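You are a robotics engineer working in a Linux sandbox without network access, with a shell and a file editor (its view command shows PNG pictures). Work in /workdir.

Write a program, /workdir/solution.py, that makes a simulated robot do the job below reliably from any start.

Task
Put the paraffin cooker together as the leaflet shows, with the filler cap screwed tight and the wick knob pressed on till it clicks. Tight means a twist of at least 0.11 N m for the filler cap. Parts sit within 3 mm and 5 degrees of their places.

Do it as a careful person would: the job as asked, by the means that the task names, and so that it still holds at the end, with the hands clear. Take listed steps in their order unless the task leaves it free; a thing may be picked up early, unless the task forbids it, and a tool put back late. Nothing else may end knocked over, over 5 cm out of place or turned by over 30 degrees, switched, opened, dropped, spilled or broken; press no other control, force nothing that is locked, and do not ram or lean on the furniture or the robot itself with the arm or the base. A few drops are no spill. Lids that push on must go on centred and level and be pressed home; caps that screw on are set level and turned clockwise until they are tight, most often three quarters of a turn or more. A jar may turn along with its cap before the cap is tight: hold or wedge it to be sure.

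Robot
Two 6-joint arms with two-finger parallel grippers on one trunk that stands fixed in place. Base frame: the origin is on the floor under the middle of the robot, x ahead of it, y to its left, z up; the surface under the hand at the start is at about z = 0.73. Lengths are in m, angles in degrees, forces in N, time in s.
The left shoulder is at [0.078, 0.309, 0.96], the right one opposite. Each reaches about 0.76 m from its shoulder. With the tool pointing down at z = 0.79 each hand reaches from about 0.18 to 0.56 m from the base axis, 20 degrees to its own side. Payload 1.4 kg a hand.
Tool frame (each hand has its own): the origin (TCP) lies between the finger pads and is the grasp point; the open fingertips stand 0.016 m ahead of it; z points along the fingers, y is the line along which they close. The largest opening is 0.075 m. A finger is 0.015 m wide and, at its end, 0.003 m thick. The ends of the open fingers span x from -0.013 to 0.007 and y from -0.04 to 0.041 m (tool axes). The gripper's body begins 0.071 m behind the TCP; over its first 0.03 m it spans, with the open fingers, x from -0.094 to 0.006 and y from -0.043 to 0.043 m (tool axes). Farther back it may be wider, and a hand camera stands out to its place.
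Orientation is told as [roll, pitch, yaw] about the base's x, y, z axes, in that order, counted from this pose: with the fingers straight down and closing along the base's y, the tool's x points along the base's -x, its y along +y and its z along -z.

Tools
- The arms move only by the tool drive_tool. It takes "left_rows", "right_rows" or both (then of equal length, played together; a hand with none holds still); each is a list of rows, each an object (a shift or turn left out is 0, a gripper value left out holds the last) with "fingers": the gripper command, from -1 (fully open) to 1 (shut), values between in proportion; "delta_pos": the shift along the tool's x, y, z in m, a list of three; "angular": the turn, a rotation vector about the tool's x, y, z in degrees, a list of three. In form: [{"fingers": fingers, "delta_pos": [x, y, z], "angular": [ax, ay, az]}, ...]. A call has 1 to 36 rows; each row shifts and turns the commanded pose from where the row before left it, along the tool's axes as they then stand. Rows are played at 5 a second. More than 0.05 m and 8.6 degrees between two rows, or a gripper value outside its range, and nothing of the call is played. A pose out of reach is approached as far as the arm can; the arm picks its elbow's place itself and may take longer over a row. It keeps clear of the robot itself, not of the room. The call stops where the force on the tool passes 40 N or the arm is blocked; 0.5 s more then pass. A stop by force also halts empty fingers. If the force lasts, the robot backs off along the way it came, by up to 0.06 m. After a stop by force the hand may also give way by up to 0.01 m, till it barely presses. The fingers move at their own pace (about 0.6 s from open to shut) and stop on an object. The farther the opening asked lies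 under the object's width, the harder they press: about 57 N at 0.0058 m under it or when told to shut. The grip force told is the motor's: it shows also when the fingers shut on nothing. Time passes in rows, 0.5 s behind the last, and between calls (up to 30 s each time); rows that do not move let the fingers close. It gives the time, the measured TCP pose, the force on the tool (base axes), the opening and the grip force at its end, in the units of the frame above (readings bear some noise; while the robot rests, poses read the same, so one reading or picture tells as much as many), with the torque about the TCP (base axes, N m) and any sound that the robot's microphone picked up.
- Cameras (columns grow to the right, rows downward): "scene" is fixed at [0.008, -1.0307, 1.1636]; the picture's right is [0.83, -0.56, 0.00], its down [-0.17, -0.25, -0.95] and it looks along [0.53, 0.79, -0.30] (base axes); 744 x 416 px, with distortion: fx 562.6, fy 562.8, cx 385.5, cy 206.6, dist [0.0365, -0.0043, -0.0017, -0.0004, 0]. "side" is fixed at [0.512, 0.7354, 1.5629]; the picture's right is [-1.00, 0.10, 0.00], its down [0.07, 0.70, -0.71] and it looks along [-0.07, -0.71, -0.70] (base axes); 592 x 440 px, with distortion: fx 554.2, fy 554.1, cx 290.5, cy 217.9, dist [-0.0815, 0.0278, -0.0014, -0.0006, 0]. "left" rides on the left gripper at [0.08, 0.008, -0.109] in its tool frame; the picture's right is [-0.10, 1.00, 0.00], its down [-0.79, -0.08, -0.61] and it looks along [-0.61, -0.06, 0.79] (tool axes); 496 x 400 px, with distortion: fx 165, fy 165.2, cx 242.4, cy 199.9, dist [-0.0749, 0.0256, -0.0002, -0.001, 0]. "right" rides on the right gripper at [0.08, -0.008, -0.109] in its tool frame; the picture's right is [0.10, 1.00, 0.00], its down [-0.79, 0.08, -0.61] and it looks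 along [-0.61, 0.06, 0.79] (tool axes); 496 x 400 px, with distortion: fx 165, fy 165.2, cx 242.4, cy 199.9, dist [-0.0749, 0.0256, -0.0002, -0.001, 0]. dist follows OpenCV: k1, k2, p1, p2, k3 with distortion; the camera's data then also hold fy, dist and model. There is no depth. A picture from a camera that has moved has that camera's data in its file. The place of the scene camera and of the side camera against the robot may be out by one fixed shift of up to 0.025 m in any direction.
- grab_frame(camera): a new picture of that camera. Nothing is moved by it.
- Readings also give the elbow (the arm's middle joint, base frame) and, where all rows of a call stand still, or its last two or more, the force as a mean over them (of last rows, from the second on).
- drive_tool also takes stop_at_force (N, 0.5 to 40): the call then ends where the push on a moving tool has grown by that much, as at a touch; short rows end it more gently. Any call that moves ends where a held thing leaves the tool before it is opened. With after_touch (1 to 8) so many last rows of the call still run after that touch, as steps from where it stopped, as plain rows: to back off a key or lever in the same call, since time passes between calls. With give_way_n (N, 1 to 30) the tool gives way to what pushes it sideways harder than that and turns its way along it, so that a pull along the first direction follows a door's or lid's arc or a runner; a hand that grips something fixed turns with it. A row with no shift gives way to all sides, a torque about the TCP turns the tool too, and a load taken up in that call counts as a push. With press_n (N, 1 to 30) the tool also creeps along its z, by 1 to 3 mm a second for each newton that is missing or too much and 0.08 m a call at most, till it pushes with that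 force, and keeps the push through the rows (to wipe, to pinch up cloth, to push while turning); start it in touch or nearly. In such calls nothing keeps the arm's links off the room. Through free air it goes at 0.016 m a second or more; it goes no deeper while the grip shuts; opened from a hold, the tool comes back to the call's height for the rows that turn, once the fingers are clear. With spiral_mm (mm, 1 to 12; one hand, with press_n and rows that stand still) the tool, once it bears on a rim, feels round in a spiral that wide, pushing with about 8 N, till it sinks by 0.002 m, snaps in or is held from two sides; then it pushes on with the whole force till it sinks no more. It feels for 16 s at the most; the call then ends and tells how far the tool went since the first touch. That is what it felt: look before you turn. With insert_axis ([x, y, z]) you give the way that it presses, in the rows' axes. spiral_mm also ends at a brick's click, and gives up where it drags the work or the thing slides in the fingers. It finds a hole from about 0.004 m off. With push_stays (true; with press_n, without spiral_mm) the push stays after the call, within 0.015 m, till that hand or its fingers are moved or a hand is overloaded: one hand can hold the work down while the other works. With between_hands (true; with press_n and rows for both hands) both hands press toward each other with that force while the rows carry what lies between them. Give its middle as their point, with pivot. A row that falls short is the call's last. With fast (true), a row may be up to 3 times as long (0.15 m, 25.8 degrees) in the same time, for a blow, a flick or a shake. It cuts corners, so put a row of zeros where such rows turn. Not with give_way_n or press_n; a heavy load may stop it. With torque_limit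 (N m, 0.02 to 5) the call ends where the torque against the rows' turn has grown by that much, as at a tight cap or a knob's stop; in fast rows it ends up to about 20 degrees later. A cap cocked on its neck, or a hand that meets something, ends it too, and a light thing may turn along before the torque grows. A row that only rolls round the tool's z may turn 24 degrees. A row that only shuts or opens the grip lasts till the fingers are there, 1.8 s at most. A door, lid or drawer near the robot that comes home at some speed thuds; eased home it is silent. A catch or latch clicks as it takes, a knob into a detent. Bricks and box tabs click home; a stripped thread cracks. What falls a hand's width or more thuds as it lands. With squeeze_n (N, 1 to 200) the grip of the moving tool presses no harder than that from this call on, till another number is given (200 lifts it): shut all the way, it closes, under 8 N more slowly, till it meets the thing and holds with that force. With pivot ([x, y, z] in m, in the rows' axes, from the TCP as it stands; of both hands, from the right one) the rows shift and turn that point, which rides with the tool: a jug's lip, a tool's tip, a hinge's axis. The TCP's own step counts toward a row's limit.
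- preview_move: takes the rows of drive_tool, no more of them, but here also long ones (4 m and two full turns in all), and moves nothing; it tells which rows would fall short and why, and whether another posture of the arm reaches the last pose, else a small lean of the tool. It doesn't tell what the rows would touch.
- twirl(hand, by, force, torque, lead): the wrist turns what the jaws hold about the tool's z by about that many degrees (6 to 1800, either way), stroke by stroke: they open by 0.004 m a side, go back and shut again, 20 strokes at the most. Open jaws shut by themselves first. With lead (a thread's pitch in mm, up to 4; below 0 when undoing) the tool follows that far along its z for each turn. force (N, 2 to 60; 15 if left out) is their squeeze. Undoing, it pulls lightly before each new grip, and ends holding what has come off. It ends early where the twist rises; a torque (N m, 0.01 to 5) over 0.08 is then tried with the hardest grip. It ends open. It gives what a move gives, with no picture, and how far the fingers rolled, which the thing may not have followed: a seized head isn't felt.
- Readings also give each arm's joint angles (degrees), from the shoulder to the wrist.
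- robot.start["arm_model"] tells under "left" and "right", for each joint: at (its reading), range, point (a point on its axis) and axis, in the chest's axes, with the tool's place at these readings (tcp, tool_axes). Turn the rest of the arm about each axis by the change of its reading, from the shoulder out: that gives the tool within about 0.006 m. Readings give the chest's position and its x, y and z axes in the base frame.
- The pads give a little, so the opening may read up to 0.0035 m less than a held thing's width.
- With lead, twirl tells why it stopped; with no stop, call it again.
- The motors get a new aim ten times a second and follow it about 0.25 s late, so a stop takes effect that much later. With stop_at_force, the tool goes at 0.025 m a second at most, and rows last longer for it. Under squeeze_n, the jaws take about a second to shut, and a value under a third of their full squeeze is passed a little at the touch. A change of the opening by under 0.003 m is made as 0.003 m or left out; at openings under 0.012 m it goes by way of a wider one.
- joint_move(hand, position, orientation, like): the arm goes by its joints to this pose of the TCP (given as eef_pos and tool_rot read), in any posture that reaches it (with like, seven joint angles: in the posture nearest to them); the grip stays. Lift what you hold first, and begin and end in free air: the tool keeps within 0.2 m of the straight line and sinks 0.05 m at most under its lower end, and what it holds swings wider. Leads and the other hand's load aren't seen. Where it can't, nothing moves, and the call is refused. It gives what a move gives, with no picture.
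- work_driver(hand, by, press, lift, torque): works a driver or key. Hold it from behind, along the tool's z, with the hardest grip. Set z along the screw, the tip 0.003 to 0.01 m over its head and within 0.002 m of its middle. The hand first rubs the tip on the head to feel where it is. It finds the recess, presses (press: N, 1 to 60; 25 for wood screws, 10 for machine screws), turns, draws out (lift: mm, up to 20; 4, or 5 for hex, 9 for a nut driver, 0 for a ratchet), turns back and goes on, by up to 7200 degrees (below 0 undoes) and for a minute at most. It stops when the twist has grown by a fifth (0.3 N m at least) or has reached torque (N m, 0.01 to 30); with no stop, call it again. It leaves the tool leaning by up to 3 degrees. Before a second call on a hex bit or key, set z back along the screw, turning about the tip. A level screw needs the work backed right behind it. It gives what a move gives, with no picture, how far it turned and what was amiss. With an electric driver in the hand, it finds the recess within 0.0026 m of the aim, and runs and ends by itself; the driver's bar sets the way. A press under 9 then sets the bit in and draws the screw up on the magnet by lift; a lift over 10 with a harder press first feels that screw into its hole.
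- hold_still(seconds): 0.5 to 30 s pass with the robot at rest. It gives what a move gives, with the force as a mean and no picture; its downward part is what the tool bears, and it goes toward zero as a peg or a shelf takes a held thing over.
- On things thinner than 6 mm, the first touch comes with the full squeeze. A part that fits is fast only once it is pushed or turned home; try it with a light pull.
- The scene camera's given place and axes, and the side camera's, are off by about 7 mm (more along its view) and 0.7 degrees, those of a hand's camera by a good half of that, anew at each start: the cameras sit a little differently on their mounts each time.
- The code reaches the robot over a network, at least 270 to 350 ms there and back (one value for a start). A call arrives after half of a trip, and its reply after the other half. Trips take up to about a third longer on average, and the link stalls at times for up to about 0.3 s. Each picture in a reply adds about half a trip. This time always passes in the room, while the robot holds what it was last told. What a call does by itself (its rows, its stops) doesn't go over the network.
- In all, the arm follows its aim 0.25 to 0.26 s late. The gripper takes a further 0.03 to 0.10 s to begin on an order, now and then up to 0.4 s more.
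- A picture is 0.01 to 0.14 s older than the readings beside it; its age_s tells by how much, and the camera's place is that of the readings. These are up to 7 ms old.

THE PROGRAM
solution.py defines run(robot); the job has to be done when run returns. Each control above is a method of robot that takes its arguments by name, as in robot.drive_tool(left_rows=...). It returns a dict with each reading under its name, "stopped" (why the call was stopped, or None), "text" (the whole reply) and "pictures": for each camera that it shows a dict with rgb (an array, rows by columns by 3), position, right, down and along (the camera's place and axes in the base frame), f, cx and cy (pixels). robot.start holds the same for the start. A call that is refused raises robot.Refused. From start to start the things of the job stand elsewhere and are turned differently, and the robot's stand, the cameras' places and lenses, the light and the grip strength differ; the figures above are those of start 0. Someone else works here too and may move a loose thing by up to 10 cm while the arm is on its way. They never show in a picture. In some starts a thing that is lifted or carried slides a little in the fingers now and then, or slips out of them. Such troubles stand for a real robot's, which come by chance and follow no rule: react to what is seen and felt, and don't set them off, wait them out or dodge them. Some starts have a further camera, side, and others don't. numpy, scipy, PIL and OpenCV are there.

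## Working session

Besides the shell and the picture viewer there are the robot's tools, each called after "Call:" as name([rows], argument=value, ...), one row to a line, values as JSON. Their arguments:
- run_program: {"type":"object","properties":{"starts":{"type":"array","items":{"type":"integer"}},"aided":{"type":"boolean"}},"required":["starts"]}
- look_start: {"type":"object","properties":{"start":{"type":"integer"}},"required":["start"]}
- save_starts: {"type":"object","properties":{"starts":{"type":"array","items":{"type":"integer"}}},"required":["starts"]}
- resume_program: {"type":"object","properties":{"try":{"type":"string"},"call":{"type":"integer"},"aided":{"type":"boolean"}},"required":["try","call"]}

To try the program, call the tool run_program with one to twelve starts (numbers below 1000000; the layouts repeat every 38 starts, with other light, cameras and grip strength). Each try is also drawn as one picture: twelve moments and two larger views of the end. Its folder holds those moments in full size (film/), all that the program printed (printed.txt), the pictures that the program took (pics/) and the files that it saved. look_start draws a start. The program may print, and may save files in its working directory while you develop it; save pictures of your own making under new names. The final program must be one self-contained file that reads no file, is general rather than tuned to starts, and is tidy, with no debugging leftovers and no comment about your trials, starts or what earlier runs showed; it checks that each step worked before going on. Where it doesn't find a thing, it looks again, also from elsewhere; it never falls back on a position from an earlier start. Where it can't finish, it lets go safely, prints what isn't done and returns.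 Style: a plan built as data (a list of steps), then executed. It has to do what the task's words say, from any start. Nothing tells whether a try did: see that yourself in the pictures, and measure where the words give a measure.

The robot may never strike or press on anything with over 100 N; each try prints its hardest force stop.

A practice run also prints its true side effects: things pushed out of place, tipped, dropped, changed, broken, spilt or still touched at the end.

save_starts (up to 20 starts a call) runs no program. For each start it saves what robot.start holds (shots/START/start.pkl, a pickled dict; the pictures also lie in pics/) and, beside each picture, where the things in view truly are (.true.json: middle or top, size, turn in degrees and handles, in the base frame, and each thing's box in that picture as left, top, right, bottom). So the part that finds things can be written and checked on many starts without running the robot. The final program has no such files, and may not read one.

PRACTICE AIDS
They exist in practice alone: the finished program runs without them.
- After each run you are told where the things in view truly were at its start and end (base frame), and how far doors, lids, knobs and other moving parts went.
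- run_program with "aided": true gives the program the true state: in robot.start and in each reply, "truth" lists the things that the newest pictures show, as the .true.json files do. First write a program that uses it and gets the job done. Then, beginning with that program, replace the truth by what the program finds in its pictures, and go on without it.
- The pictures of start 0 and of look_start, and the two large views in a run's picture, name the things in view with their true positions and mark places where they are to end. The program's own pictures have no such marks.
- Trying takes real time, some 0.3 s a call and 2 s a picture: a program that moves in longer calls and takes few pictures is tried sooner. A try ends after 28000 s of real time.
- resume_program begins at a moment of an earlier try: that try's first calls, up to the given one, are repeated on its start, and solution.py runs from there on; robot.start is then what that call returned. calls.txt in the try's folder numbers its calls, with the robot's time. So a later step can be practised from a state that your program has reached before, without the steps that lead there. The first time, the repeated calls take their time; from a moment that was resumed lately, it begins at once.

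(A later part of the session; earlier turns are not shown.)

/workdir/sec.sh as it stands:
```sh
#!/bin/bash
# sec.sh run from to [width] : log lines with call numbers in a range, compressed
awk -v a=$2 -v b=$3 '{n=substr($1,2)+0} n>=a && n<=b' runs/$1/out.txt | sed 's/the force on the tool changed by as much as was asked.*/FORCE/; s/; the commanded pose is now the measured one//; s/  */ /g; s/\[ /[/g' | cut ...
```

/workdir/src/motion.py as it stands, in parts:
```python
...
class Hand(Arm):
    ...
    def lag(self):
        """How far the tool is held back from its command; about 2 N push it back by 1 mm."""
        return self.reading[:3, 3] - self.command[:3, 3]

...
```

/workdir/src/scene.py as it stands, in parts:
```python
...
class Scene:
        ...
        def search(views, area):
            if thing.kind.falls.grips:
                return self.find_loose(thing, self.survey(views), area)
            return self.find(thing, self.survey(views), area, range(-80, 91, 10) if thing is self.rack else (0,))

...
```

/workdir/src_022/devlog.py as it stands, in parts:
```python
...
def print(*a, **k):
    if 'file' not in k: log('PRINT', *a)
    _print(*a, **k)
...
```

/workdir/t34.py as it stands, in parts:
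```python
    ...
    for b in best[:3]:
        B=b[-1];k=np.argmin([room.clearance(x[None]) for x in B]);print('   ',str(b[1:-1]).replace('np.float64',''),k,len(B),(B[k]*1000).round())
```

View /workdir/v/a.png

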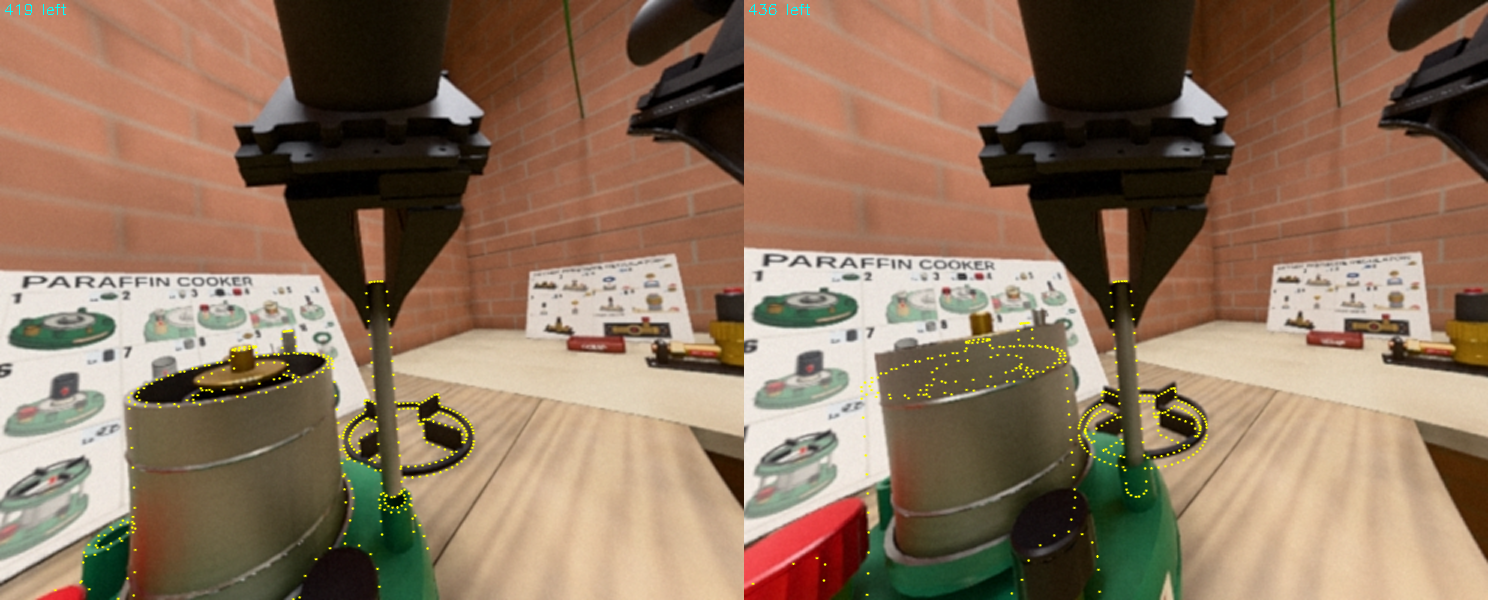

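```bash
cd /workdir; cat > t62.py <<'EOF'
import glob,re,sys,numpy as np,collections
D=collections.defaultdict(list)
for f in sorted(glob.glob(f'runs/{sys.argv[1]}*/out.txt')):
    for l in open(f):
        m=re.search(r' take (.*) (left|right) lean (-?\d+)',l)
        if m: name,lean=m[1],int(m[3])
        m=re.search(r'set_down (tank|leg rack|None) \[(.*)\]',l)
        if m: base,at=m[1],np.array(m[2].split(),float)
        m=re.search(r'(let_go|rim) \[(.*?)\].*lag \[(.*?)\] F \[(.*?)\]',l)
        if m and base=='tank':
            p=np.array(m[2].split(),float);lag=np.array(m[3].split(),float)
            D[re.sub(r' \d','',name),m[1]].append((np.hypot(*(p-at)[:2]),p[2],lag[2],lean,f[9:-8],l.split()[0]))
for k,v in D.items():
    a=np.array([x[:3] for x in v])
    if k[1]=='let_go': print(k,len(v),'off',np.percentile(a[:,0],[50,90,100]).round(1),'z',np.percentile(a[:,1],[0,50,100]).round(1),'lag',np.percentile(a[:,2],[0,50,100]).round(1))
    else: print(k,[(round(x[0],1),x[1],x[2],x[3],x[4][5:],x[5]) for x in v])
EOF
python3 t62.py 02[03]_ | sed 's/np.float64//g; s/((/(/g' | cut -c1-900; ./sec.sh 023_start1007 0 9999 200 | awk '/== put in cooker top/{p=1} p' | head -40
```

```text
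('filler strainer', 'let_go') 22 off [1.5 3.9 6.7] z [54.3 55.5 57.1] lag [3.3 4.4 6.2]
('wick knob', 'let_go') 22 off [1.5 3.3 4.9] z [69.7 71.1 72.8] lag [2.7 4.1 5.8]
('filler cap', 'let_go') 22 off [1.3 2.1 2.8] z [72.9 74.  76.7] lag [3.3 4.5 7.1]
('wick carrier', 'let_go') 22 off [1.3 2.8 4.6] z [48.2 49.1 50.6] lag [3.1 4.  5.5]
('inner flame tube', 'let_go') 22 off [1.2 1.7 2.6] z [70.9 71.7 72.4] lag [3.9 4.7 5.4]
('outer flame tube', 'let_go') 22 off [1.2 2.  2.1] z [64.8 65.8 67.1] lag [3.8 4.7 6.1]
('burner jacket', 'let_go') 22 off [1.  1.9 3.2] z [64.5 65.  65.8] lag [3.5 4.  4.9]
('flame spreader', 'let_go') 22 off [1.6 2.7 3. ] z [145.7 146.6 147.2] lag [3.7 4.6 5. ]
('leg', 'let_go') 85 off [1.9 4.9 8.2] z [45.3 49.1 58.9] lag [0.9 4.6 7.8]
('cooker top', 'let_go') 20 off [4.  4.5 5. ] z [162.8 163.6 164.5] lag [4.1 4.9 6. ]
('pot stand', 'let_go') 29 off [1.  1.8 2.7] z [177.4 179.  180. ] lag [-0.7  1.   1.9]
('inner flame tube', 'rim') [(0.5), (87.4), (4.1), 20, '202', '[260]'), (1.4), (88.2), (4.9), 20, '202', '[271]'), (7.8), (88.1), (7.6), 48, '52', '[347]'), (0.8), (87.6), (4.1), 20, '1000', '[273]'), (2.2), (88.6), (5.3), 20, '1000', '[283]'), (1.2), (87.6), (4.4), 20, '1000', '[293]'), (8.7), (86.7), (9.1), 48, '1002', '[302]'), (9.4), (86.7), (9.1), 48, '1002', '[314]'), (7.8), (87.6), (7.1), 48, '1002', '[325]'), (2.1), (88.3), (5.4), 28, '1005', '[361]'), (1.7), (88.0), (5.1), 28, '1005', '[371]'), (2.4), (87.6), (4.7), 28, '1005', '[381]'), (1.7), (87.8), (5.0), 28, '1005', '[391]'), (1.5), (88.1), (5.3), 28, '1005', '[401]'), (3.2), (88.2), (5.4), 28, '1005', '[411]'), (2.7), (87.7), (4.9), 28, '1005', '[421]'), (2.7), (87.9), (5.1), 28, '1005', '[431]'), (2.1), (88.1), (5.3), 28, '1005', '[441]'), (1.0), (87.7), (4.0), 0, '1006', '[260]'),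 (3.5), (88.0), (5.5), 0, '1006', '[270]'
('leg', 'rim') [(5.0), (70.3), (8.9), 70, '206', '[434]'), (3.6), (69.6), (8.2), 62, '209', '[367]'), (9.5), (51.1), (6.3), 54, '1001', '[433]'), (6.9), (70.5), (9.1), 70, '1004', '[452]'), (13.8), (74.4), (9.6), 48, '1010', '[834]')]
('filler cap', 'rim') [(0.3), (87.5), (4.2), 20, '216', '[125]'), (1.3), (86.0), (5.5), 20, '216', '[136]')]
('outer flame tube', 'rim') [(1.7), (72.0), (5.5), 20, '216', '[313]'), (1.5), (72.2), (5.4), 10, '1006', '[425]'), (2.4), (72.2), (5.3), 10, '1006', '[436]')]
[514] == put in cooker top t 966 real 1531
[514] take cooker top right lean 42 yaw 15 cost 3.8
[518] look 518 right top:202/0.59/2.7 top~:202/0.59/1.6 tank:22/0.51/1.8
[522] look 522 right top:161/0.44/2.1 top~:161/0.45/1.4 tank:43/0.46/2.2
[526] taken [10.9 77.1 17.2] lag [-2.2 -1.2 -0.8] F [-0.2 0.4 -3.7] Mz -0.01 open 43.0 
[526] set_down tank [0. 0. 0.]
[527] SAYS stopped in row 21 (right hand): the held thing left the tool
[527] PRINT put in cooker top: the cooker top slipped out of the fingers; trying again
[527] LOOK FOR cooker top
[591] PRINT put in cooker top: the cooker top is not to be found; trying again
[591] LOOK FOR cooker top
[653] PRINT put in cooker top: the cooker top is not to be found; trying again
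[653] LOOK FOR cooker top
[715] PRINT put in cooker top: the cooker top is not to be found; trying again
[715] LOOK FOR cooker top
[777] PRINT put in cooker top: the cooker top is not to be found; trying again
[777] LOOK FOR cooker top
[839] PRINT put in cooker top: the cooker top is not to be found; trying again
[839] LOOK FOR cooker top
[901] PRINT put in cooker top: the cooker top is not to be found; trying again
[901] LOOK FOR cooker top
[963] PRINT Stopped: the cooker top is not to be found. Not done: put in cooker top, put in pot stand
[964] END t 1911 real 2396
```

```bash
cd /workdir; ./sec.sh 023_start1005 335 480 150 | cut -c1-150; echo; ./sec.sh 023_start1006 235 440 150 | grep -v "tank~.*$^" | cut -c1-150
```

```text
[335] let_go [0.9 -0.9 48.9] tilt [-0.4 0.3] yaw -60 lag [0.5 -0.5 3.8] F [-0.4 1.1 7.1] Mz 0.01 open 44.2
[339] seen [0.53, 0.39]
[339] look 339 left tank:365/0.61/2.1 tank~:365/0.61/1.9 carri:199/0.39/1.7 carri:147/0.53/2.0
[339] == put in inner flame tube t 662 real 1212
[339] take inner flame tube right lean 28 yaw 15 cost 1.7
[343] look 343 right inner:148/0.55/1.3 inner~:148/0.55/1.1 tank:149/0.57/0.7 sprea:68/0.62/1.2 stand:226/0.74/0.7
[346] look 346 right inner:168/0.60/1.2 inner~:168/0.60/0.9 tank:70/0.60/0.7 sprea:76/0.65/0.9 stand:163/0.75/0.4
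[349] taken [29.8 0.1 61.3] lag [-0.6 -0.2 -0.8] F [-0.2 -0.3 -0.9] Mz 0.02 open 34.8 
[349] set_down tank [0. 0. 0.]
[351] look 351 right tank:309/0.62/1.2 tank~:308/0.62/0.6 inner:132/0.53/1.6 inner~:152/0.47/4.5 stand:130/0.73/2.4
[355] look 355 right tank:307/0.64/1.4 tank~:307/0.64/0.8 stand:120/0.75/1.2
[361] touch [0.4 2.1 88.3] tilt [-0.6 -0.6] yaw 15 lag [0.8 1.6 5.4] F [0. -0.5 9.3] Mz 0.06 open 34.8
[361] rim [0.5 2. 88.3] tilt [-0.6 -0.6] yaw 15 lag [0.8 1.6 5.4] F [0. -0.5 9.3] Mz 0.06 open 34.8
[363] look 363 right tank:290/0.65/1.6 tank~:290/0.64/1.2 inner:133/0.54/0.5 inner~:161/0.47/3.6 stand:106/0.75/1.0
[365] look 365 right tank:295/0.63/5.5 tank~:295/0.64/0.8 stand:107/0.74/3.9
[371] touch [-1.4 -0.8 88. ] tilt [-0.1 -0.1] yaw 15 lag [-0.1 0.5 5.1] F [-1.5 -1.6 10.6] Mz 0.02 open 34.8
[371] rim [-1.4 -0.9 88. ] tilt [-0.1 -0.1] yaw 15 lag [-0.1 0.5 5.1] F [-1.5 -1.6 10.6] Mz 0.02 open 34.8
[373] look 373 right tank:292/0.64/1.7 tank~:292/0.63/0.8 inner:133/0.55/1.4 inner~:146/0.53/4.4 stand:116/0.74/1.2
[375] look 375 right tank:298/0.63/0.5 tank~:298/0.63/0.4 stand:106/0.74/0.4
[381] touch [2.2 1.1 87.6] tilt [-0.2 -0.2] yaw 15 lag [1. 0.6 4.7] F [-2.4 -0.5 10.2] Mz 0.05 open 34.8
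[381] rim [2.2 1. 87.6] tilt [-0.2 -0.2] yaw 15 lag [1. 0.6 4.7] F [-2.4 -0.5 10.2] Mz 0.05 open 34.8
[383] look 383 right tank:283/0.65/0.8 tank~:283/0.65/0.6 inner:133/0.55/0.4 inner~:148/0.59/4.7 stand:100/0.75/0.7
[385] look 385 right tank:302/0.64/1.5 tank~:301/0.64/0.4 stand:108/0.75/1.4
[391] touch [0.3 -1.7 87.8] tilt [-0.4 -0. ] yaw 15 lag [-0.2 -0.3 5. ] F [-2.2 -1.2 10.9] Mz -0.04 open 34.8
[391] rim [0.3 -1.7 87.8] tilt [-0.4 -0. ] yaw 15 lag [-0.2 -0.3 5. ] F [-2.2 -1.2 10.9] Mz -0.04 open 34.8
[393] look 393 right tank:292/0.63/0.7 tank~:292/0.63/0.6 inner:133/0.54/0.2 inner~:145/0.58/4.2 stand:107/0.74/0.5
[395] look 395 right tank:298/0.64/1.3 tank~:298/0.63/0.3 stand:105/0.75/0.6
[401] touch [-1.4 0.5 88.1] tilt [-0.1 -0. ] yaw 15 lag [0.2 0.2 5.3] F [-2.3 -0.9 10.8] Mz 0.02 open 34.8
[401] rim [-1.4 0.4 88.1] tilt [-0.1 -0. ] yaw 15 lag [0.2 0.2 5.3] F [-2.3 -0.9 10.8] Mz 0.02 open 34.8
[403] look 403 right tank:288/0.65/1.0 tank~:288/0.65/0.5 inner:133/0.56/0.2 inner~:154/0.50/4.2 stand:106/0.75/0.6
[405] look 405 right tank:293/0.64/2.1 tank~:291/0.64/0.4 stand:102/0.74/1.3
[411] touch [-2.6 -1.8 88.2] tilt [-0.2 -0. ] yaw 15 lag [-0.3 0.3 5.4] F [-3.6 -2. 9.2] Mz 0.01 open 34.8
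[411] rim [-2.6 -1.8 88.2] tilt [-0.2 -0. ] yaw 15 lag [-0.3 0.3 5.4] F [-3.6 -2. 9.2] Mz 0.01 open 34.8
[413] look 413 right tank:298/0.63/1.1 tank~:298/0.64/0.9 inner:133/0.58/0.7 inner~:149/0.51/4.0 stand:112/0.74/0.8
[415] look 415 right tank:296/0.64/1.3 tank~:297/0.64/0.8 stand:101/0.75/0.5
[421] touch [2.4 1.3 87.7] tilt [-0.4 -0.2] yaw 15 lag [0.3 0.6 4.9] F [-0.8 -1. 10.9] Mz 0.02 open 34.8
[421] rim [2.4 1.3 87.7] tilt [-0.4 -0.2] yaw 15 lag [0.3 0.6 4.9] F [-0.8 -1. 10.9] Mz 0.02 open 34.8
[423] look 423 right tank:283/0.65/1.3 tank~:283/0.65/0.7 inner:133/0.57/0.5 inner~:150/0.53/4.6 stand:97/0.75/1.1
[425] look 425 right tank:295/0.65/2.0 tank~:295/0.64/0.8 stand:104/0.75/0.9
[431] touch [-0.7 -2.5 87.9] tilt [-0.3 0.1] yaw 15 lag [0.4 -1. 5.1] F [-1.1 0. 8.5] Mz 0.00 open 34.8
[431] rim [-0.6 -2.6 87.9] tilt [-0.3 0.1] yaw 15 lag [0.4 -1. 5.1] F [-1.1 0. 8.5] Mz 0.00 open 34.8
[433] look 433 right tank:293/0.64/1.0 tank~:291/0.64/0.7 inner:134/0.55/0.9 inner~:151/0.60/4.0 stand:108/0.73/0.7
[435] look 435 right tank:296/0.64/1.4 tank~:295/0.64/0.6 stand:103/0.75/0.3
[441] touch [-1.9 0.8 88.1] tilt [-0.2 -0.2] yaw 15 lag [-0.1 -0. 5.3] F [-1.8 -1.7 8.6] Mz 0.08 open 34.8
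[441] rim [-1.9 0.8 88.1] tilt [-0.2 -0.2] yaw 15 lag [-0.1 -0. 5.3] F [-1.8 -1.7 8.6] Mz 0.08 open 34.8
[443] look 443 right tank:286/0.65/0.7 tank~:286/0.65/0.3 inner:134/0.55/0.3 inner~:155/0.52/4.0 stand:99/0.75/0.9
[444] PRINT put in inner flame tube: the inner flame tube does not go into its place; trying again
[444] set_down None [340. -180. 0.]
[446] look 446 right inner:134/0.60/1.3 inner~:135/0.54/3.4 tank:73/0.53/0.9 sprea:46/0.58/0.7 stand:269/0.74/1.5
[449] look 449 right tank:80/0.59/0.7 sprea:44/0.61/1.0 stand:264/0.74/2.9
[452] touch [-129.3 -130.5 -1.3] tilt [-1.6 -0.8] yaw 14 lag [5.4 2. 4.3] F [-5.8 -2.5 18.3] Mz 0.03 open 34.8
[452] let_go [-129.3 -130.5 -1.3] tilt [-1.6 -0.8] yaw 14 lag [5.4 2. 4.3] F [-5.8 -2.5 18.3] Mz 0.03 open 34.8
[455] take inner flame tube right lean 28 yaw 15 cost 1.7
[458] look 458 right inner:149/0.57/0.4 inner~:149/0.56/0.4 tank:147/0.59/0.9 sprea:65/0.61/0.5
[461] look 461 right inner:168/0.61/0.7 inner~:168/0.61/0.6 tank:84/0.58/0.6 sprea:64/0.65/0.7 stand:176/0.76/0.5
[464] taken [28.3 -0.1 59.7] lag [-1.1 -0.6 -1.6] F [0.4 -0.5 -1.3] Mz 0.01 open 34.1 
[464] set_down tank [0. 0. 0.]
[466] look 466 right tank:302/0.64/0.7 tank~:302/0.64/0.4 inner:128/0.57/1.6 inner~:148/0.49/3.7 stand:130/0.74/1.4
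[469] look 469 right tank:309/0.63/0.5 tank~:309/0.63/0.5 stand:121/0.75/0.7
[480] let_go [-0.9 -1.1 72. ] tilt [-0.2 0.1] yaw 30 lag [-0.1 -0.7 5. ] F [-0.7 -0.6 9.4] Mz 0.00 open 34.1

[235] let_go [1.8 0.9 48.5] tilt [-0.3 0.1] yaw -60 lag [0.6 1.2 3.5] F [-3.9 -1.5 7.8] Mz 0.05 open 42.9
[239] seen [0.67, 0.36]
[239] look 239 right tank:367/0.59/1.6 tank~:367/0.59/0.9 carri:193/0.36/0.8 carri:147/0.67/2.2
[239] == put in inner flame tube t 458 real 990
[239] take inner flame tube right lean 0 yaw 30 cost 1.6
[242] look 242 right inner:134/0.63/0.7 inner~:134/0.64/0.5 tank:60/0.64/1.7 outer:164/0.61/0.4 stand:276/0.72/1.6
[246] look 246 right inner:162/0.58/0.5 inner~:162/0.58/0.3 outer:115/0.61/0.5 stand:256/0.72/1.0
[249] taken [-0.2 0.1 66.2] lag [0.4 1. -0.5] F [0.1 -0.3 -1.3] Mz 0.02 open 35.1 
[249] set_down tank [0. 0. 0.]
[251] look 251 right tank:283/0.64/1.4 tank~:282/0.64/0.6 inner:121/0.52/1.7 inner~:160/0.49/3.6
[254] look 254 right tank:276/0.64/2.7 tank~:277/0.64/0.7
[260] touch [-0.9 -0.2 87.7] tilt [-0.2 -0.1] yaw -15 lag [-0.2 -1.2 4. ] F [2.9 0.2 9.8] Mz -0.01 open 35.1
[260] rim [-1. 0. 87.7] tilt [-0.2 -0.1] yaw -15 lag [-0.2 -1.2 4. ] F [2.9 0.2 9.8] Mz -0.01 open 35.1
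[262] look 262 right tank:277/0.64/0.8 tank~:278/0.64/0.6 inner:128/0.52/2.3 inner~:146/0.50/2.9
[264] look 264 right tank:283/0.64/1.4 tank~:282/0.64/0.4 stand:310/0.72/0.9
[270] touch [-3.7 -1.6 89.2] tilt [0.5 -0. ] yaw -15 lag [-1.6 -0.8 5.5] F [3.1 0.9 9.9] Mz -0.04 open 35.1
[270] rim [-3.3 -1.1 88. ] tilt [0.5 -0. ] yaw -15 lag [-1.6 -0.8 5.5] F [3.1 0.9 9.9] Mz -0.04 open 35.1
[272] look 272 right tank:278/0.64/0.3 tank~:277/0.64/0.3 inner:126/0.55/1.1 inner~:161/0.47/3.3
[274] look 274 right tank:284/0.64/1.8 tank~:284/0.64/0.5 stand:311/0.71/1.6
[280] touch [-0.6 0.1 87.8] tilt [0.2 -0.1] yaw -15 lag [-1.6 -0.3 4.1] F [1.1 -0.2 7.8] Mz 0.00 open 35.1
[280] rim [-0.6 0.3 87.8] tilt [0.2 -0.1] yaw -15 lag [-1.6 -0.3 4.1] F [1.1 -0.2 7.8] Mz 0.00 open 35.1
[282] look 282 right tank:286/0.64/1.1 tank~:285/0.65/0.5 inner:124/0.47/0.7 inner~:167/0.47/3.2
[284] look 284 right tank:284/0.64/1.0 tank~:283/0.64/0.3 stand:311/0.72/0.8
[290] touch [-0.3 -1.7 87.9] tilt [0.3 -0.3] yaw -15 lag [-1. -1.1 4.1] F [-2. 0.2 7.6] Mz -0.03 open 35.1
[290] rim [-0.3 -1.7 87.9] tilt [0.3 -0.3] yaw -15 lag [-1. -1.1 4.1] F [-2. 0.2 7.6] Mz -0.03 open 35.1
[292] look 292 right tank:278/0.64/2.3 tank~:280/0.65/0.5 inner:135/0.49/2.8 inner~:166/0.46/2.7
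[295] look 295 right tank:286/0.66/3.3 tank~:286/0.65/0.7 stand:311/0.72/1.3
[300] touch [-1.1 0.4 89.9] tilt [0.2 -0.2] yaw -15 lag [-0.4 0.1 3.5] F [1.7 0.4 8.5] Mz 0.00 open 35.1
[300] rim [-0.2 0.5 88.1] tilt [0.2 -0.2] yaw -15 lag [-0.4 0.1 3.5] F [1.7 0.4 8.5] Mz 0.00 open 35.1
[302] look 302 right tank:291/0.65/0.8 tank~:290/0.65/0.2 inner:125/0.47/1.5 inner~:170/0.45/4.2
[304] look 304 right tank:290/0.64/1.3 tank~:290/0.64/0.7 stand:311/0.71/0.7
[310] touch [-3.9 -1.2 87.8] tilt [-0. -0.1] yaw -15 lag [-0.6 -0.1 4.2] F [0.4 -0.4 7.2] Mz 0.02 open 35.1
[310] rim [-3.8 -1.5 87.8] tilt [-0. -0.1] yaw -15 lag [-0.6 -0.1 4.2] F [0.4 -0.4 7.2] Mz 0.02 open 35.1
[312] look 312 right tank:283/0.65/0.9 tank~:282/0.65/0.4 inner:126/0.54/0.5 inner~:166/0.48/2.4
[314] look 314 right tank:290/0.66/0.4 tank~:290/0.65/0.3 stand:309/0.72/0.9
[320] touch [1.3 0.4 89. ] tilt [-0.1 0. ] yaw -15 lag [-0.5 -0.3 5.4] F [1.4 0.3 14.4] Mz 0.00 open 35.1
[320] rim [1.8 0.6 88. ] tilt [-0.1 0. ] yaw -15 lag [-0.5 -0.3 5.4] F [1.4 0.3 14.4] Mz 0.00 open 35.1
[322] look 322 right tank:290/0.64/1.0 tank~:290/0.64/0.8 inner:124/0.48/0.8 inner~:166/0.49/3.2
[324] look 324 right tank:289/0.65/0.4 tank~:290/0.65/0.2 stand:311/0.71/0.9
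[330] touch [-3. -2.5 88.8] tilt [0.1 0.1] yaw -15 lag [-0.7 -1.6 5.1] F [1.3 -0.5 7.4] Mz 0.01 open 35.1
[330] rim [-2.9 -2.6 88.8] tilt [0.1 0.1] yaw -15 lag [-0.7 -1.6 5.1] F [1.3 -0.5 7.4] Mz 0.01 open 35.1
[332] look 332 right tank:282/0.66/0.5 tank~:282/0.66/0.4 inner:143/0.51/1.9 inner~:167/0.49/2.5
[334] look 334 right tank:288/0.65/1.4 tank~:288/0.65/0.3 stand:310/0.72/0.5
[339] touch [-2.6 1.3 90.8] tilt [0.3 0. ] yaw -15 lag [0.3 -0.7 4.4] F [2.2 0.9 8. ] Mz 0.01 open 35.1
[339] rim [-1.2 1.4 88.1] tilt [0.3 0. ] yaw -15 lag [0.3 -0.7 4.4] F [2.2 0.9 8. ] Mz 0.01 open 35.1
[341] look 341 right tank:285/0.65/0.6 tank~:285/0.65/0.5 inner:125/0.47/1.5 inner~:168/0.45/3.9
[342] PRINT put in inner flame tube: the inner flame tube does not go into its place; trying again
[342] set_down None [280. -60. 0.]
[344] look 344 right inner:125/0.37/1.3 inner~:160/0.37/2.7 tank:174/0.60/0.8
[347] look 347 right tank:170/0.58/1.7
[349] touch [-145.3 133.1 2.2] tilt [0. 0.2] yaw 20 lag [0.2 -0.4 3.8] F [0. -0.1 5.9] Mz 0.01 open 35.1
[349] let_go [-145.3 133.1 2.2] tilt [0. 0.2] yaw 20 lag [0.2 -0.4 3.8] F [0. -0.1 5.9] Mz 0.01 open 35.1
[352] take inner flame tube right lean 20 yaw 60 cost 1.4
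[355] look 355 right inner:140/0.63/1.9 inner~:140/0.63/1.4 tank:157/0.60/1.1
[358] look 358 right inner:165/0.65/0.9 inner~:165/0.65/0.7 tank:104/0.62/1.0
[361] taken [21.1 -0.1 64.4] lag [-0.6 0.3 -0.6] F [0. 0.2 -1.5] Mz -0.01 open 34.3 
[361] set_down tank [0. 0. 0.]
[363] look 363 right tank:328/0.64/1.2 tank~:328/0.64/0.9 inner:126/0.52/1.1 inner~:133/0.53/2.5 stand:244/0.72/0.9
[366] look 366 right tank:331/0.62/3.3 tank~:330/0.63/0.8 stand:241/0.71/1.5
[373] touch [0.6 0. 85.8] tilt [-0.4 -0.1] yaw -30 lag [1.2 -1.1 5.3] F [-1.7 -0.1 16. ] Mz -0.02 open 34.3
[373] rim [0.6 0.1 85.8] tilt [-0.4 -0.1] yaw -30 lag [1.2 -1.1 5.3] F [-1.7 -0.1 16. ] Mz -0.02 open 34.3
[376] look 376 right tank:333/0.64/1.2 tank~:333/0.64/0.8 inner:127/0.56/2.0 inner~:139/0.53/2.8 stand:243/0.73/1.0
[378] look 378 right tank:337/0.63/1.0 tank~:337/0.63/0.5 stand:231/0.72/0.9
[385] touch [-0.4 -0.3 86.2] tilt [-0.5 -0.2] yaw -30 lag [1.1 -0.3 5.8] F [-2.9 -1.1 16.5] Mz 0.00 open 34.3
[385] rim [-0.4 -0.1 86.2] tilt [-0.5 -0.2] yaw -30 lag [1.1 -0.3 5.8] F [-2.9 -1.1 16.5] Mz 0.00 open 34.3
[387] look 387 right tank:334/0.63/1.7 tank~:335/0.63/0.9 inner:129/0.56/1.6 inner~:139/0.56/2.4 stand:234/0.72/1.3
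[389] look 389 right tank:337/0.63/2.7 tank~:340/0.63/0.9 stand:224/0.72/1.3
[400] let_go [0.8 -1.2 70.9] tilt [0.2 0. ] yaw -30 lag [-0.4 -0.7 3.9] F [-2.9 -0.1 15.8] Mz 0.00 open 34.1
[404] seen [0.6, 0.41]
[404] look 404 right tank:310/0.62/0.9 tank~:311/0.62/0.6 inner:153/0.41/0.6 inner:120/0.60/0.6
[404] == put in outer flame tube t 670 real 1257
[404] take outer flame tube right lean 10 yaw 315 cost 1.6
[407] look 407 right outer:200/0.55/1.4 outer~:199/0.55/0.7 tank:81/0.59/0.9 sprea:31/0.63/0.6 stand:247/0.72/1.2
[410] look 410 right outer:238/0.54/2.1 outer~:235/0.55/0.6 tank:35/0.57/0.6 jacke:16/0.57/0.1 sprea:15/0.70/0.3 stand:168/0.71/1.0
[413] taken [10.3 -0.3 67.1] lag [0.4 -0.4 -0.9] F [-0.4 -0.5 -2.1] Mz -0.01 open 59.0 
[413] set_down tank [0. 0. 0.]
[415] look 415 right tank:259/0.64/0.8 tank~:259/0.63/0.7 outer:211/0.56/1.4 outer~:212/0.55/0.3
[418] look 418 right tank:274/0.64/0.8 tank~:274/0.64/0.7 stand:279/0.71/0.8
[425] touch [-1.4 0.2 72.2] tilt [-0.2 0.1] yaw 60 lag [1.3 -0.3 5.4] F [-1.2 -0.7 11. ] Mz 0.04 open 59.0
[425] rim [-1.5 0.3 72.2] tilt [-0.2 0.1] yaw 60 lag [1.3 -0.3 5.4] F [-1.2 -0.7 11. ] Mz 0.04 open 59.0
[427] look 427 right tank:268/0.64/0.9 tank~:268/0.64/0.6 outer:211/0.57/0.6 outer~:212/0.57/0.1 stand:295/0.71/1.0
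[429] look 429 right tank:274/0.63/1.5 tank~:274/0.64/0.5 stand:279/0.71/0.8
[436] touch [-2.4 -0.5 72.2] tilt [-0. 0.1] yaw 60 lag [0.8 -0.3 5.3] F [0.4 0.9 13.1] Mz -0.04 open 59.0
[436] rim [-2.4 -0.3 72.2] tilt [-0. 0.1] yaw 60 lag [0.8 -0.3 5.3] F [0.4 0.9 13.1] Mz -0.04 open 59.0
[438] look 438 right tank:269/0.63/2.0 tank~:269/0.63/0.5 outer:212/0.54/0.4 outer~:219/0.44/0.8 stand:292/0.71/1.4
[440] look 440 right tank:274/0.63/1.2 tank~:274/0.63/0.5 stand:279/0.71/1.0
```

```bash
cd /workdir; export OMP_NUM_THREADS=1; sed -n 30,60p show.py; python3 show.py 4 "023_start1005:inner flame tube:150:351,351n,383,383n" "023_start1006:inner flame tube:150:251,251n,282,282n"
```

```text
        im=im[::-1,::-1].copy()
    else:
        n=[k for k in e['things'] if name in k]
        at=apply(e['things'][n[0]],KN[n[0]].middle) if n else np.array([t['centre'] for t in e['truth'] if name in t['name']][0])
        im=virtual(p,e['cam'],at,W,N,pts(e) if dots else (),.8)
    cv2.putText(im,f"{e['n']} {e['hand']}",(3,14),0,.5,(255,255,0),1);return im
if __name__=='__main__':
    ims=[]
    for spec in sys.argv[2:]:
        run,name,W,ns=spec.split(':');S=load(run)
        for n in ns.split(','): ims.append(zoom(S[int(n.rstrip('n'))],name,float(W)/1000,dots=not n.endswith('n')))
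    grid(ims,int(sys.argv[1]))
```

View /workdir/v/a.png

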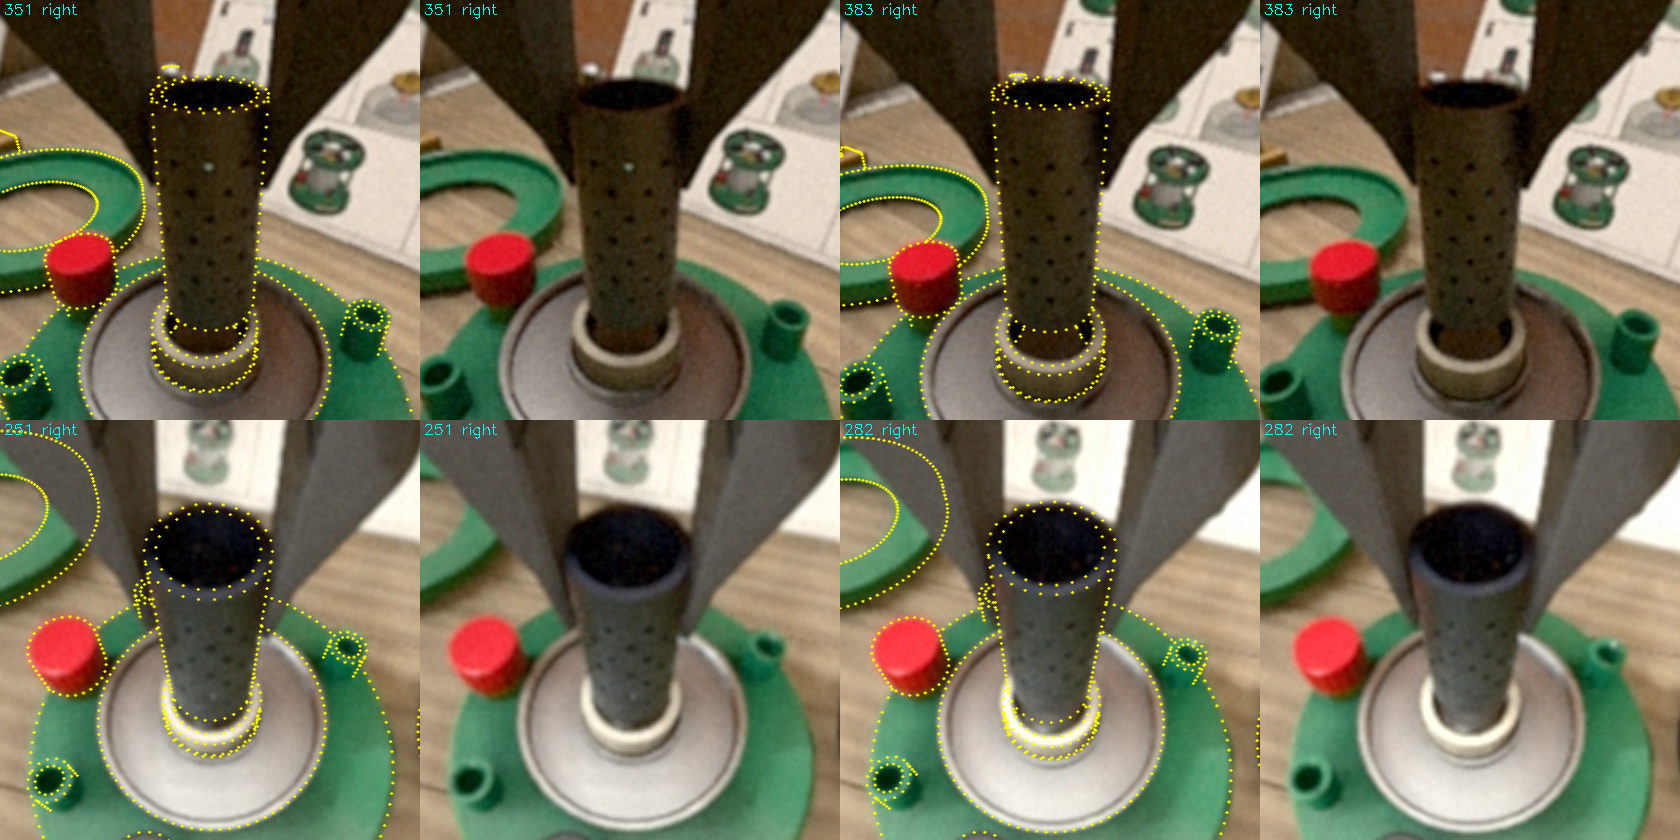

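```bash
cd /workdir; cat src/x7.py; cat > t63.py <<'EOF'
import glob,re,sys,numpy as np,collections
for f in sorted(glob.glob('runs/0[12]*/out.txt')):
    if f[5:8] in ('021','022'): continue
    L=open(f).read().split('\n')
    if any('DROP' in l for l in L): continue
    last='';n0=0;tk=''
    for i,l in enumerate(L):
        m=re.match(r'\[(\d+)\]\s+(taken|set_down|take|look \d+|touch|rim|rake|let_go)',l)
        if 'slipped' in l and 'PRINT' in l:
            n=int(l[1:l.index(']')]);row=re.search(r'row (\d+)',L[i-1])
            nxt=next((x for x in L[i+1:] if re.search(r'inspect .* True|found|PRINT',x)),'')
            print(f[5:-8].replace('_start','/'),n,re.search(r': the (.*) slipped',l)[1].replace('flame ','').replace('filler ','').replace('wick ',''),'| after',last[:8],n-n0,'row',row and row[1],'|',re.sub(r' +',' ',re.sub(r'inspect.*True( \S+/\d+)*','',nxt))[:50])
        elif m: last,n0=m[2],int(m[1])
EOF
python3 t63.py; ls -d runs/0[12]* | cut -c6-8 | uniq -c | tr '\n' ' '
```

```text
RNG = np.random.default_rng(); DROPS = {n: 1 for n in ['wick knob', 'filler cap', 'flame spreader', 'burner jacket', *RNG.choice(['filler strainer', 'wick carrier', 'inner flame tube', 'outer flame tube', 'leg 1'], 2, replace=False)]}
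ATTEMPTS = 6; STATE['most'] = 1400
_sd = Handling.set_down
def _drop(self, hand, seat):
    p = hand.held
    if seat.base is self.tank and DROPS.get(p.name, 0) > 0:
        DROPS[p.name] -= 1
        seats = self.free_seats(p, p.place, True)[:12]; room = self.room(hand)
        for k in range(3000):
            s = seats[RNG.integers(len(seats))]; tilt = RNG.uniform(55, 125) * DEG * (1 - k / 6000)
            T = turned(s.frame(p.kind.size + RNG.uniform(0.0, 0.04)), RNG.uniform(0, 6.3)) @ frame(R=rot_y(tilt) @ rot_z(RNG.uniform(0, 6.3))) @ frame(-p.kind.middle) @ inverse(p.pose)
            if np.isfinite(hand.strain(room, [T], hand.laden(0.075, p.kind, p.pose), 5)):
                try: self.park(self.other(hand)); self.go(hand, T)
                except NoWay: continue
                break
        log(' DROP', p.name, pose_of(p))
        hand.jaws(min(hand.opening + 0.02, WIDEST)); hand.held = None; p.lose(fell=True)
        raise Trouble('dropped on purpose')
    return _sd(self, hand, seat)
Handling.set_down = _drop
@experiment
def run(robot):
    job = Job(Counted(robot)); job.take_stock()
    for step in PLAN:
        if step.action != 'put in' or step.name in ('cooker top', 'pot stand', 'leg 4', 'leg 3', 'leg 2') or step.name == 'leg 1' and 'leg 1' not in DROPS: continue
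        try: job.carry_out(step)
        except Trouble as t:
            p = next(p for p in job.parts if p.name == step.name) if any(p.name == step.name for p in job.parts) else None
            log('FAILED', step.name, t, p and true_pose(p))
            if p and p.lost: job.parts.remove(p)
            try: job.free_hands()
            except Trouble: pass
010/7 437 cooker top | after set_down 1 row 10 | [444] found [0.5 0.3 0.7] top[-2,1,0]/-16
013/42 220 inner tube | after set_down 1 row 15 | [282] PRINT put in inner flame tube: the inner fla
013/72 408 spreader | after set_down 1 row 15 | [415] found [ 0.3 -0.3 0.7] sprea[1,3,14]T143
013/75 335 burner jacket | after set_down 1 row 5 | [342] found [ 0.4 -0.7 0.7] jacke[-2,-2,0]
013/75 552 pot stand | after set_down 1 row 4 | [559] found [ 0.4 -0.4 0.7] stand[-3,-2,0]/-0
017/100 294 outer tube | after set_down 1 row 9 | [301] found [ 0.3 -0.3 0.7] outer[1,0,0]
017/52 377 burner jacket | after set_down 1 row 5 | [441] PRINT put in burner jacket: the burner jacke
017/60 221 carrier | after set_down 1 row 9 | [285] PRINT put in wick carrier: the wick carrier 
019/201 534 cooker top | after set_down 1 row 4 | [543] found [0.5 0.1 0.7] top[1,-2,0]/-2
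019/203 5947 cooker top | after set_down 1 row 5 | [5956] found [0.6 0.1 0.7] top[-2,-2,0]/0
019/216 613 cooker top | after look 610 3 row 4 | [621] found [0.3 0. 0.7] top[-1,1,0]/22
020/202 517 cooker top | after set_down 1 row 6 | [526] found [0.4 0.1 0.7] top[0,0,0]/-0
020/203 500 cooker top | after set_down 1 row 4 | [509] found [0.6 0.1 0.7] top[1,-2,0]/1
020/211 510 cooker top | after set_down 1 row 4 | [519] found [0.6 0.1 0.7] top[1,1,0]/3
023/1004 355 burner jacket | after set_down 1 row 5 | [369] [ 503. -530. 47.] t0 h-0 None
023/1005 295 carrier | after set_down 1 row 6 | [308] [391. 413. 19.] t0 h0 None
023/1007 248 inner tube | after set_down 1 row 5 | [261] [ 326. -525. 43.] t1 h-2 None
023/1007 527 cooker top | after set_down 1 row 21 | [591] PRINT put in cooker top: the cooker top is n
023/1010 74 knob | after set_down 1 row 11 | [89] [343. 133. 14.] t89 h-12 None
023/1010 127 knob | after set_down 1 row 6 | [141] [346. -23. 14.] t89 h13 None
023/1010 635 leg 3 | after look 631 4 row 1 | [648] [440. 428. 6.] t90 h92 None
      6 010       2 011       1 012      12 013       1 014       1 015       1 016      10 017       3 018      12 019      10 020       6 021       6 022      12 023 
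```

```bash
cd /workdir; for s in 1000 1002 1003 1004 1005 1006 1008 1009 1010 1011; do echo "-- $s"; ./sec.sh 023_start$s 0 9999 200 | awk '/== put in pot stand/{p=1} p' | grep -E "take |taken|let_go|offset" | sed 's/ F \[.*//; s/pot stand//' | cut -c1-110; done; cat t57.py
```

```text
-- 1000
[566] take  right lean 28 yaw 0 cost 2.4
[576] taken [47.3 -0. 2.6] lag [-0.2 0.2 1. ]
[590] let_go [2. 0.1 179.3] tilt [-0.2 -0. ] yaw -0 lag [1.4 -0.4 1.4]
[596] offset [2. -0.2 14.9]
-- 1002
[601] take  right lean 28 yaw 0 cost 2.8
[612] taken [-35.6 -0. 46.5] lag [-0.9 0.2 1. ]
[626] let_go [-0.5 1.7 179.4] tilt [-0.1 -0. ] yaw 0 lag [-0.5 2.7 1.3]
[632] offset [-0.6 2.2 14.8]
[632] take  right lean 42 yaw 0 cost 3.5
[642] taken [45.2 0.1 -9.2] lag [-2.4 -0.6 -0.9]
[656] let_go [0.6 0.9 179.7] tilt [-0.1 -0.1] yaw 0 lag [0.4 0.4 1.8]
[662] offset [1.8 0.7 14.8]
-- 1003
[674] take  right lean 28 yaw 0 cost 2.9
[685] taken [-35.1 0. 46.6] lag [-1.9 0.4 -1.2]
[699] let_go [1.3 0.5 179.3] tilt [-0.2 -0.1] yaw 0 lag [2.6 0.6 1.1]
[705] offset [1.1 1.1 15. ]
-- 1004
[615] take  right lean 35 yaw 0 cost 2.9
[626] taken [-29.9 -0. 50.9] lag [-2.1 0. -1.3]
[640] let_go [0.1 0.7 179. ] tilt [0.1 -0.1] yaw -0 lag [1.1 -0.2 1.1]
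[646] offset [0.8 0. 14.8]
-- 1005
[705] take  right lean 28 yaw 0 cost 2.9
[716] taken [-35.1 0. 47.6] lag [-0.9 0.8 0.2]
[730] let_go [1.7 0.6 179.9] tilt [-0.5 -0.2] yaw 0 lag [1.8 0.4 1.5]
[736] offset [0.8 1.7 14.8]
-- 1006
[684] take  right lean 28 yaw 0 cost 2.4
[694] taken [48. 0. 2.1] lag [-0.4 -0.7 0.8]
[708] let_go [0.5 0.4 179. ] tilt [-0.1 0.1] yaw 0 lag [0.5 -0.4 1. ]
[714] offset [0.4 -0.3 15. ]
-- 1008
[514] take  right lean 35 yaw 0 cost 2.7
[524] taken [48.4 0. -3. ] lag [-1.7 0.1 -0.6]
[538] let_go [0.5 -0.2 178.6] tilt [-0.3 -0. ] yaw 0 lag [0.8 -0.1 0.8]
[544] offset [0.3 0.6 14.9]
-- 1009
[529] take  right lean 35 yaw 0 cost 2.9
[539] taken [-29.8 -0. 49.9] lag [-1.8 -1.3 0.8]
[553] let_go [-0. 1.1 179.6] tilt [-0.1 -0.1] yaw 0 lag [1.8 0.3 1.5]
[559] offset [0.9 0.4 14.6]
-- 1010
[891] take  right lean 35 yaw 0 cost 3.0
[902] taken [-29.9 -0. 52.3] lag [-2.5 0.3 -0.9]
[916] let_go [1.2 -0. 179.5] tilt [-0. -0.1] yaw 0 lag [2. -0.2 1.5]
[922] offset [1.1 1.3 14.4]
-- 1011
[560] take  right lean 35 yaw 0 cost 2.9
[571] taken [-30.5 -0. 51.9] lag [-2.7 1.2 -1.5]
[585] let_go [-0.1 0.3 180. ] tilt [0. -0.4] yaw 90 lag [1.1 0.2 1.7]
[591] offset [1.5 -0.8 15.2]
"""pot stand: measured offsets against the truth, per edge group"""
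exec(open('rebuild.py').read())
import re,glob
for path in sorted(glob.glob('runs/020_*')):
    run=path[5:];S=shots_of(run)
    for l in open(path+'/out.txt'):
        m=re.match(r'\[(\d+)\]\s+offset \[(.*)\]',l)
        if not m: continue
        n=int(m[1])
        if 'cam' not in S[n]: continue
        tr={t['name']:np.array(t['centre']) for t in S[n]['truth']}
        e=S[n];cam=e['cam'][:3,3]-e['things']['pot stand'][:3,3]
        print(run,n,m[2],'TRUE top',((tr['pot stand']-tr['cooker top'])*1000)[:2].round(1),'tank',((tr['pot stand']-tr['cooker tank'])*1000)[:2].round(1),'cam',(cam*1000).round(0),'top-tank',((e['things']['cooker top']-e['things']['tank'])[:3,3]*1000).round(1))
```

```bash
cd /workdir; ./sec.sh 023_start1010 622 850 175 | grep -v "let_go\|seen \["
```

```text
[625] look 625 left tank:119/0.69/0.8 tank~:120/0.69/0.3 leg2:72/0.66/1.6 leg2:52/0.73/1.3
[625] == put in leg 3 t 1218 real 1801
[625] take leg 3 left lean 35 yaw 0 cost 2.6
[628] look 628 left leg3:54/0.71/0.9 leg3~:54/0.70/0.5 top:145/0.68/0.8
[631] look 631 left leg3:56/0.68/1.4 leg3~:56/0.67/1.0 top:153/0.67/1.2
[635] SAYS stopped in row 1 (left hand): the held thing left the tool
[635] PRINT put in leg 3: the leg 3 slipped out of the fingers; trying again
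[635] LOOK FOR leg 3
[648] inspect leg 3 True 0.34/0 0.41/90 [440. 428. 6.] t90 h92 None
[648] found [0.4 0.4 0.7] 
[648] tip leg 3 [442. 365.5 735.4] tilt 90 to None t 1267 real 1846
[648] tip leg 3 [442. 365.5 735.4] tilt 90 to None t 1267 real 1846
[648] tip leg 3 [442. 365.5 735.4] tilt 90 to None t 1267 real 1846
[648] tip leg 3 [442. 365.5 735.4] tilt 90 to None t 1267 real 1847
[648] shove leg 3 [-40. -1.3 0. ] left lean 20 yaw 2
[651] look 651 left leg3:62/0.33/1.6
[662] inspect leg 3 True 0.35/1 0.48/91 [406. 402. 6.] t91 h89 None
[662] tip leg 3 [404.9 339.5 736.2] tilt 91 to 180 at [-56.5 -56.5 0. ] t 1320 real 1891
[662] take leg 3 left lean -24 yaw 0 cost 3.2
[665] look 665 left leg3:71/0.47/1.8 leg3~:71/0.49/0.5 top:118/0.63/1.3
[668] look 668 left leg3:72/0.48/0.7 leg3~:72/0.48/0.3 top:117/0.57/0.7
[671] PRINT put in leg 3: the fingers missed the leg 3; trying again
[671] tip leg 3 [405.7 339.5 736.1] tilt 91 to 180 at [-56.5 -56.5 0. ] t 1340 real 1907
[671] take leg 3 left lean -19 yaw 0 cost 3.4
[674] look 674 left leg3:72/0.48/0.5 leg3~:61/0.43/2.1 top:114/0.64/2.4
[677] look 677 left leg3:71/0.44/1.4 leg3~:61/0.46/2.7 top:119/0.61/0.7
[680] PRINT put in leg 3: the fingers missed the leg 3; trying again
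[680] LOOK FOR leg 3
[694] inspect leg 3 True 0.58/0 0.42/90 [593. 385. 63.] t0 h-0 None
[694] found [0.6 0.4 0.7] 
[694] take leg 3 left lean 35 yaw 15 cost 3.7
[694] look 694 left leg3:54/0.70/3.9 leg3:46/0.69/3.0 leg3:22/0.67/1.3 leg3:22/0.69/0.3 leg3:49/0.71/0.5 leg3:46/0.69/2.0 leg3:13/0.53/1.2 leg3:31/0.68/0.5 leg3:10/0.66/0.4 le
[697] look 697 left leg3:24/0.73/0.8 leg3~:24/0.73/0.2 top:76/0.71/1.6
[700] look 700 left leg3:48/0.51/2.1 leg3~:24/0.14/0.3 top:87/0.67/0.8
[703] taken [62.2 -0.3 96.4] lag [-0.1 0.5 -1.6] F [2.2 0.6 -0.9] Mz 0.02 open 10.6 
[703] set_down tank [-56.5 -56.5 0. ]
[705] look 705 left tank:126/0.68/1.1 tank~:126/0.68/1.0 leg3:58/0.67/2.1 leg3~:56/0.72/1.4
[708] look 708 left tank:123/0.70/1.0 tank~:123/0.70/0.3
[726] look 726 left tank:118/0.69/0.8 tank~:117/0.68/0.5 leg3:67/0.59/0.4 leg3:53/0.68/0.8
[726] == put in leg 4 t 1438 real 2006
[726] take leg 4 left lean 35 yaw 15 cost 2.2
[729] PRINT put in leg 4: the leg 4 is not where it was; trying again
[729] LOOK FOR leg rack
[729] look 729 left leg4:55/0.32/0.7 leg4~:55/0.34/1.7 top:76/0.71/0.9
[792] found [0.5 0.4 0.7] 
[792] take leg 4 left lean 42 yaw 15 cost 2.3
[792] look 792 right legra:80/0.56/0.8 legra:120/0.63/1.0 legra:111/0.67/1.0 legra:52/0.70/0.3 legra:81/0.56/1.1
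[796] look 796 left leg4:55/0.33/1.4 leg4~:55/0.46/2.5 top:64/0.68/1.0
[800] look 800 left leg4:57/0.42/2.6 leg4~:56/0.45/0.8 top:73/0.61/3.9
[803] PRINT put in leg 4: the fingers missed the leg 4; trying again
[803] take leg 4 left lean 28 yaw 15 cost 2.3
[806] look 806 left leg4:53/0.38/1.2 leg4~:53/0.50/2.4 top:86/0.69/0.8
[809] look 809 left leg4:56/0.53/3.4 leg4~:55/0.56/1.0 top:102/0.65/4.1
[812] PRINT put in leg 4: the fingers missed the leg 4; trying again
[812] take leg 4 left lean 48 yaw 15 cost 2.4
[815] look 815 left leg4:56/0.60/2.7 leg4~:56/0.61/2.2 top:64/0.67/1.1
[818] look 818 left leg4:56/0.65/1.4 leg4~:56/0.69/1.5 top:92/0.63/1.1
[821] taken [80.8 -0.2 80.8] lag [-1.1 0. -1.2] F [1.5 0.9 -2.5] Mz 0.06 open 9.1 
[821] set_down tank [-56.5 56.5 0. ]
[823] look 823 left tank:172/0.63/0.7 tank~:172/0.63/0.6 leg4:59/0.64/1.1 leg4~:59/0.70/2.5 top:72/0.69/0.8
[826] look 826 left tank:164/0.61/0.8 tank~:165/0.61/0.4 top:73/0.67/0.6
[834] touch [-45.5 48.1 74.4] tilt [-2. 1.6] yaw -45 lag [7.7 -3.8 9.6] F [-0.4 -0.7 5.8] Mz 0.00 open 9.1
[834] rim [-45.5 48.1 74.4] tilt [-2. 1.6] yaw -45 lag [7.7 -3.8 9.6] F [-0.4 -0.7 5.8] Mz 0.00 open 9.1
[836] look 836 left tank:167/0.63/1.9 tank~:167/0.64/0.6 leg4:59/0.58/0.4 leg4~:61/0.71/3.4 top:53/0.67/1.0
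[839] look 839 left tank:151/0.66/1.1 tank~:149/0.64/0.6 top:34/0.71/0.3
```

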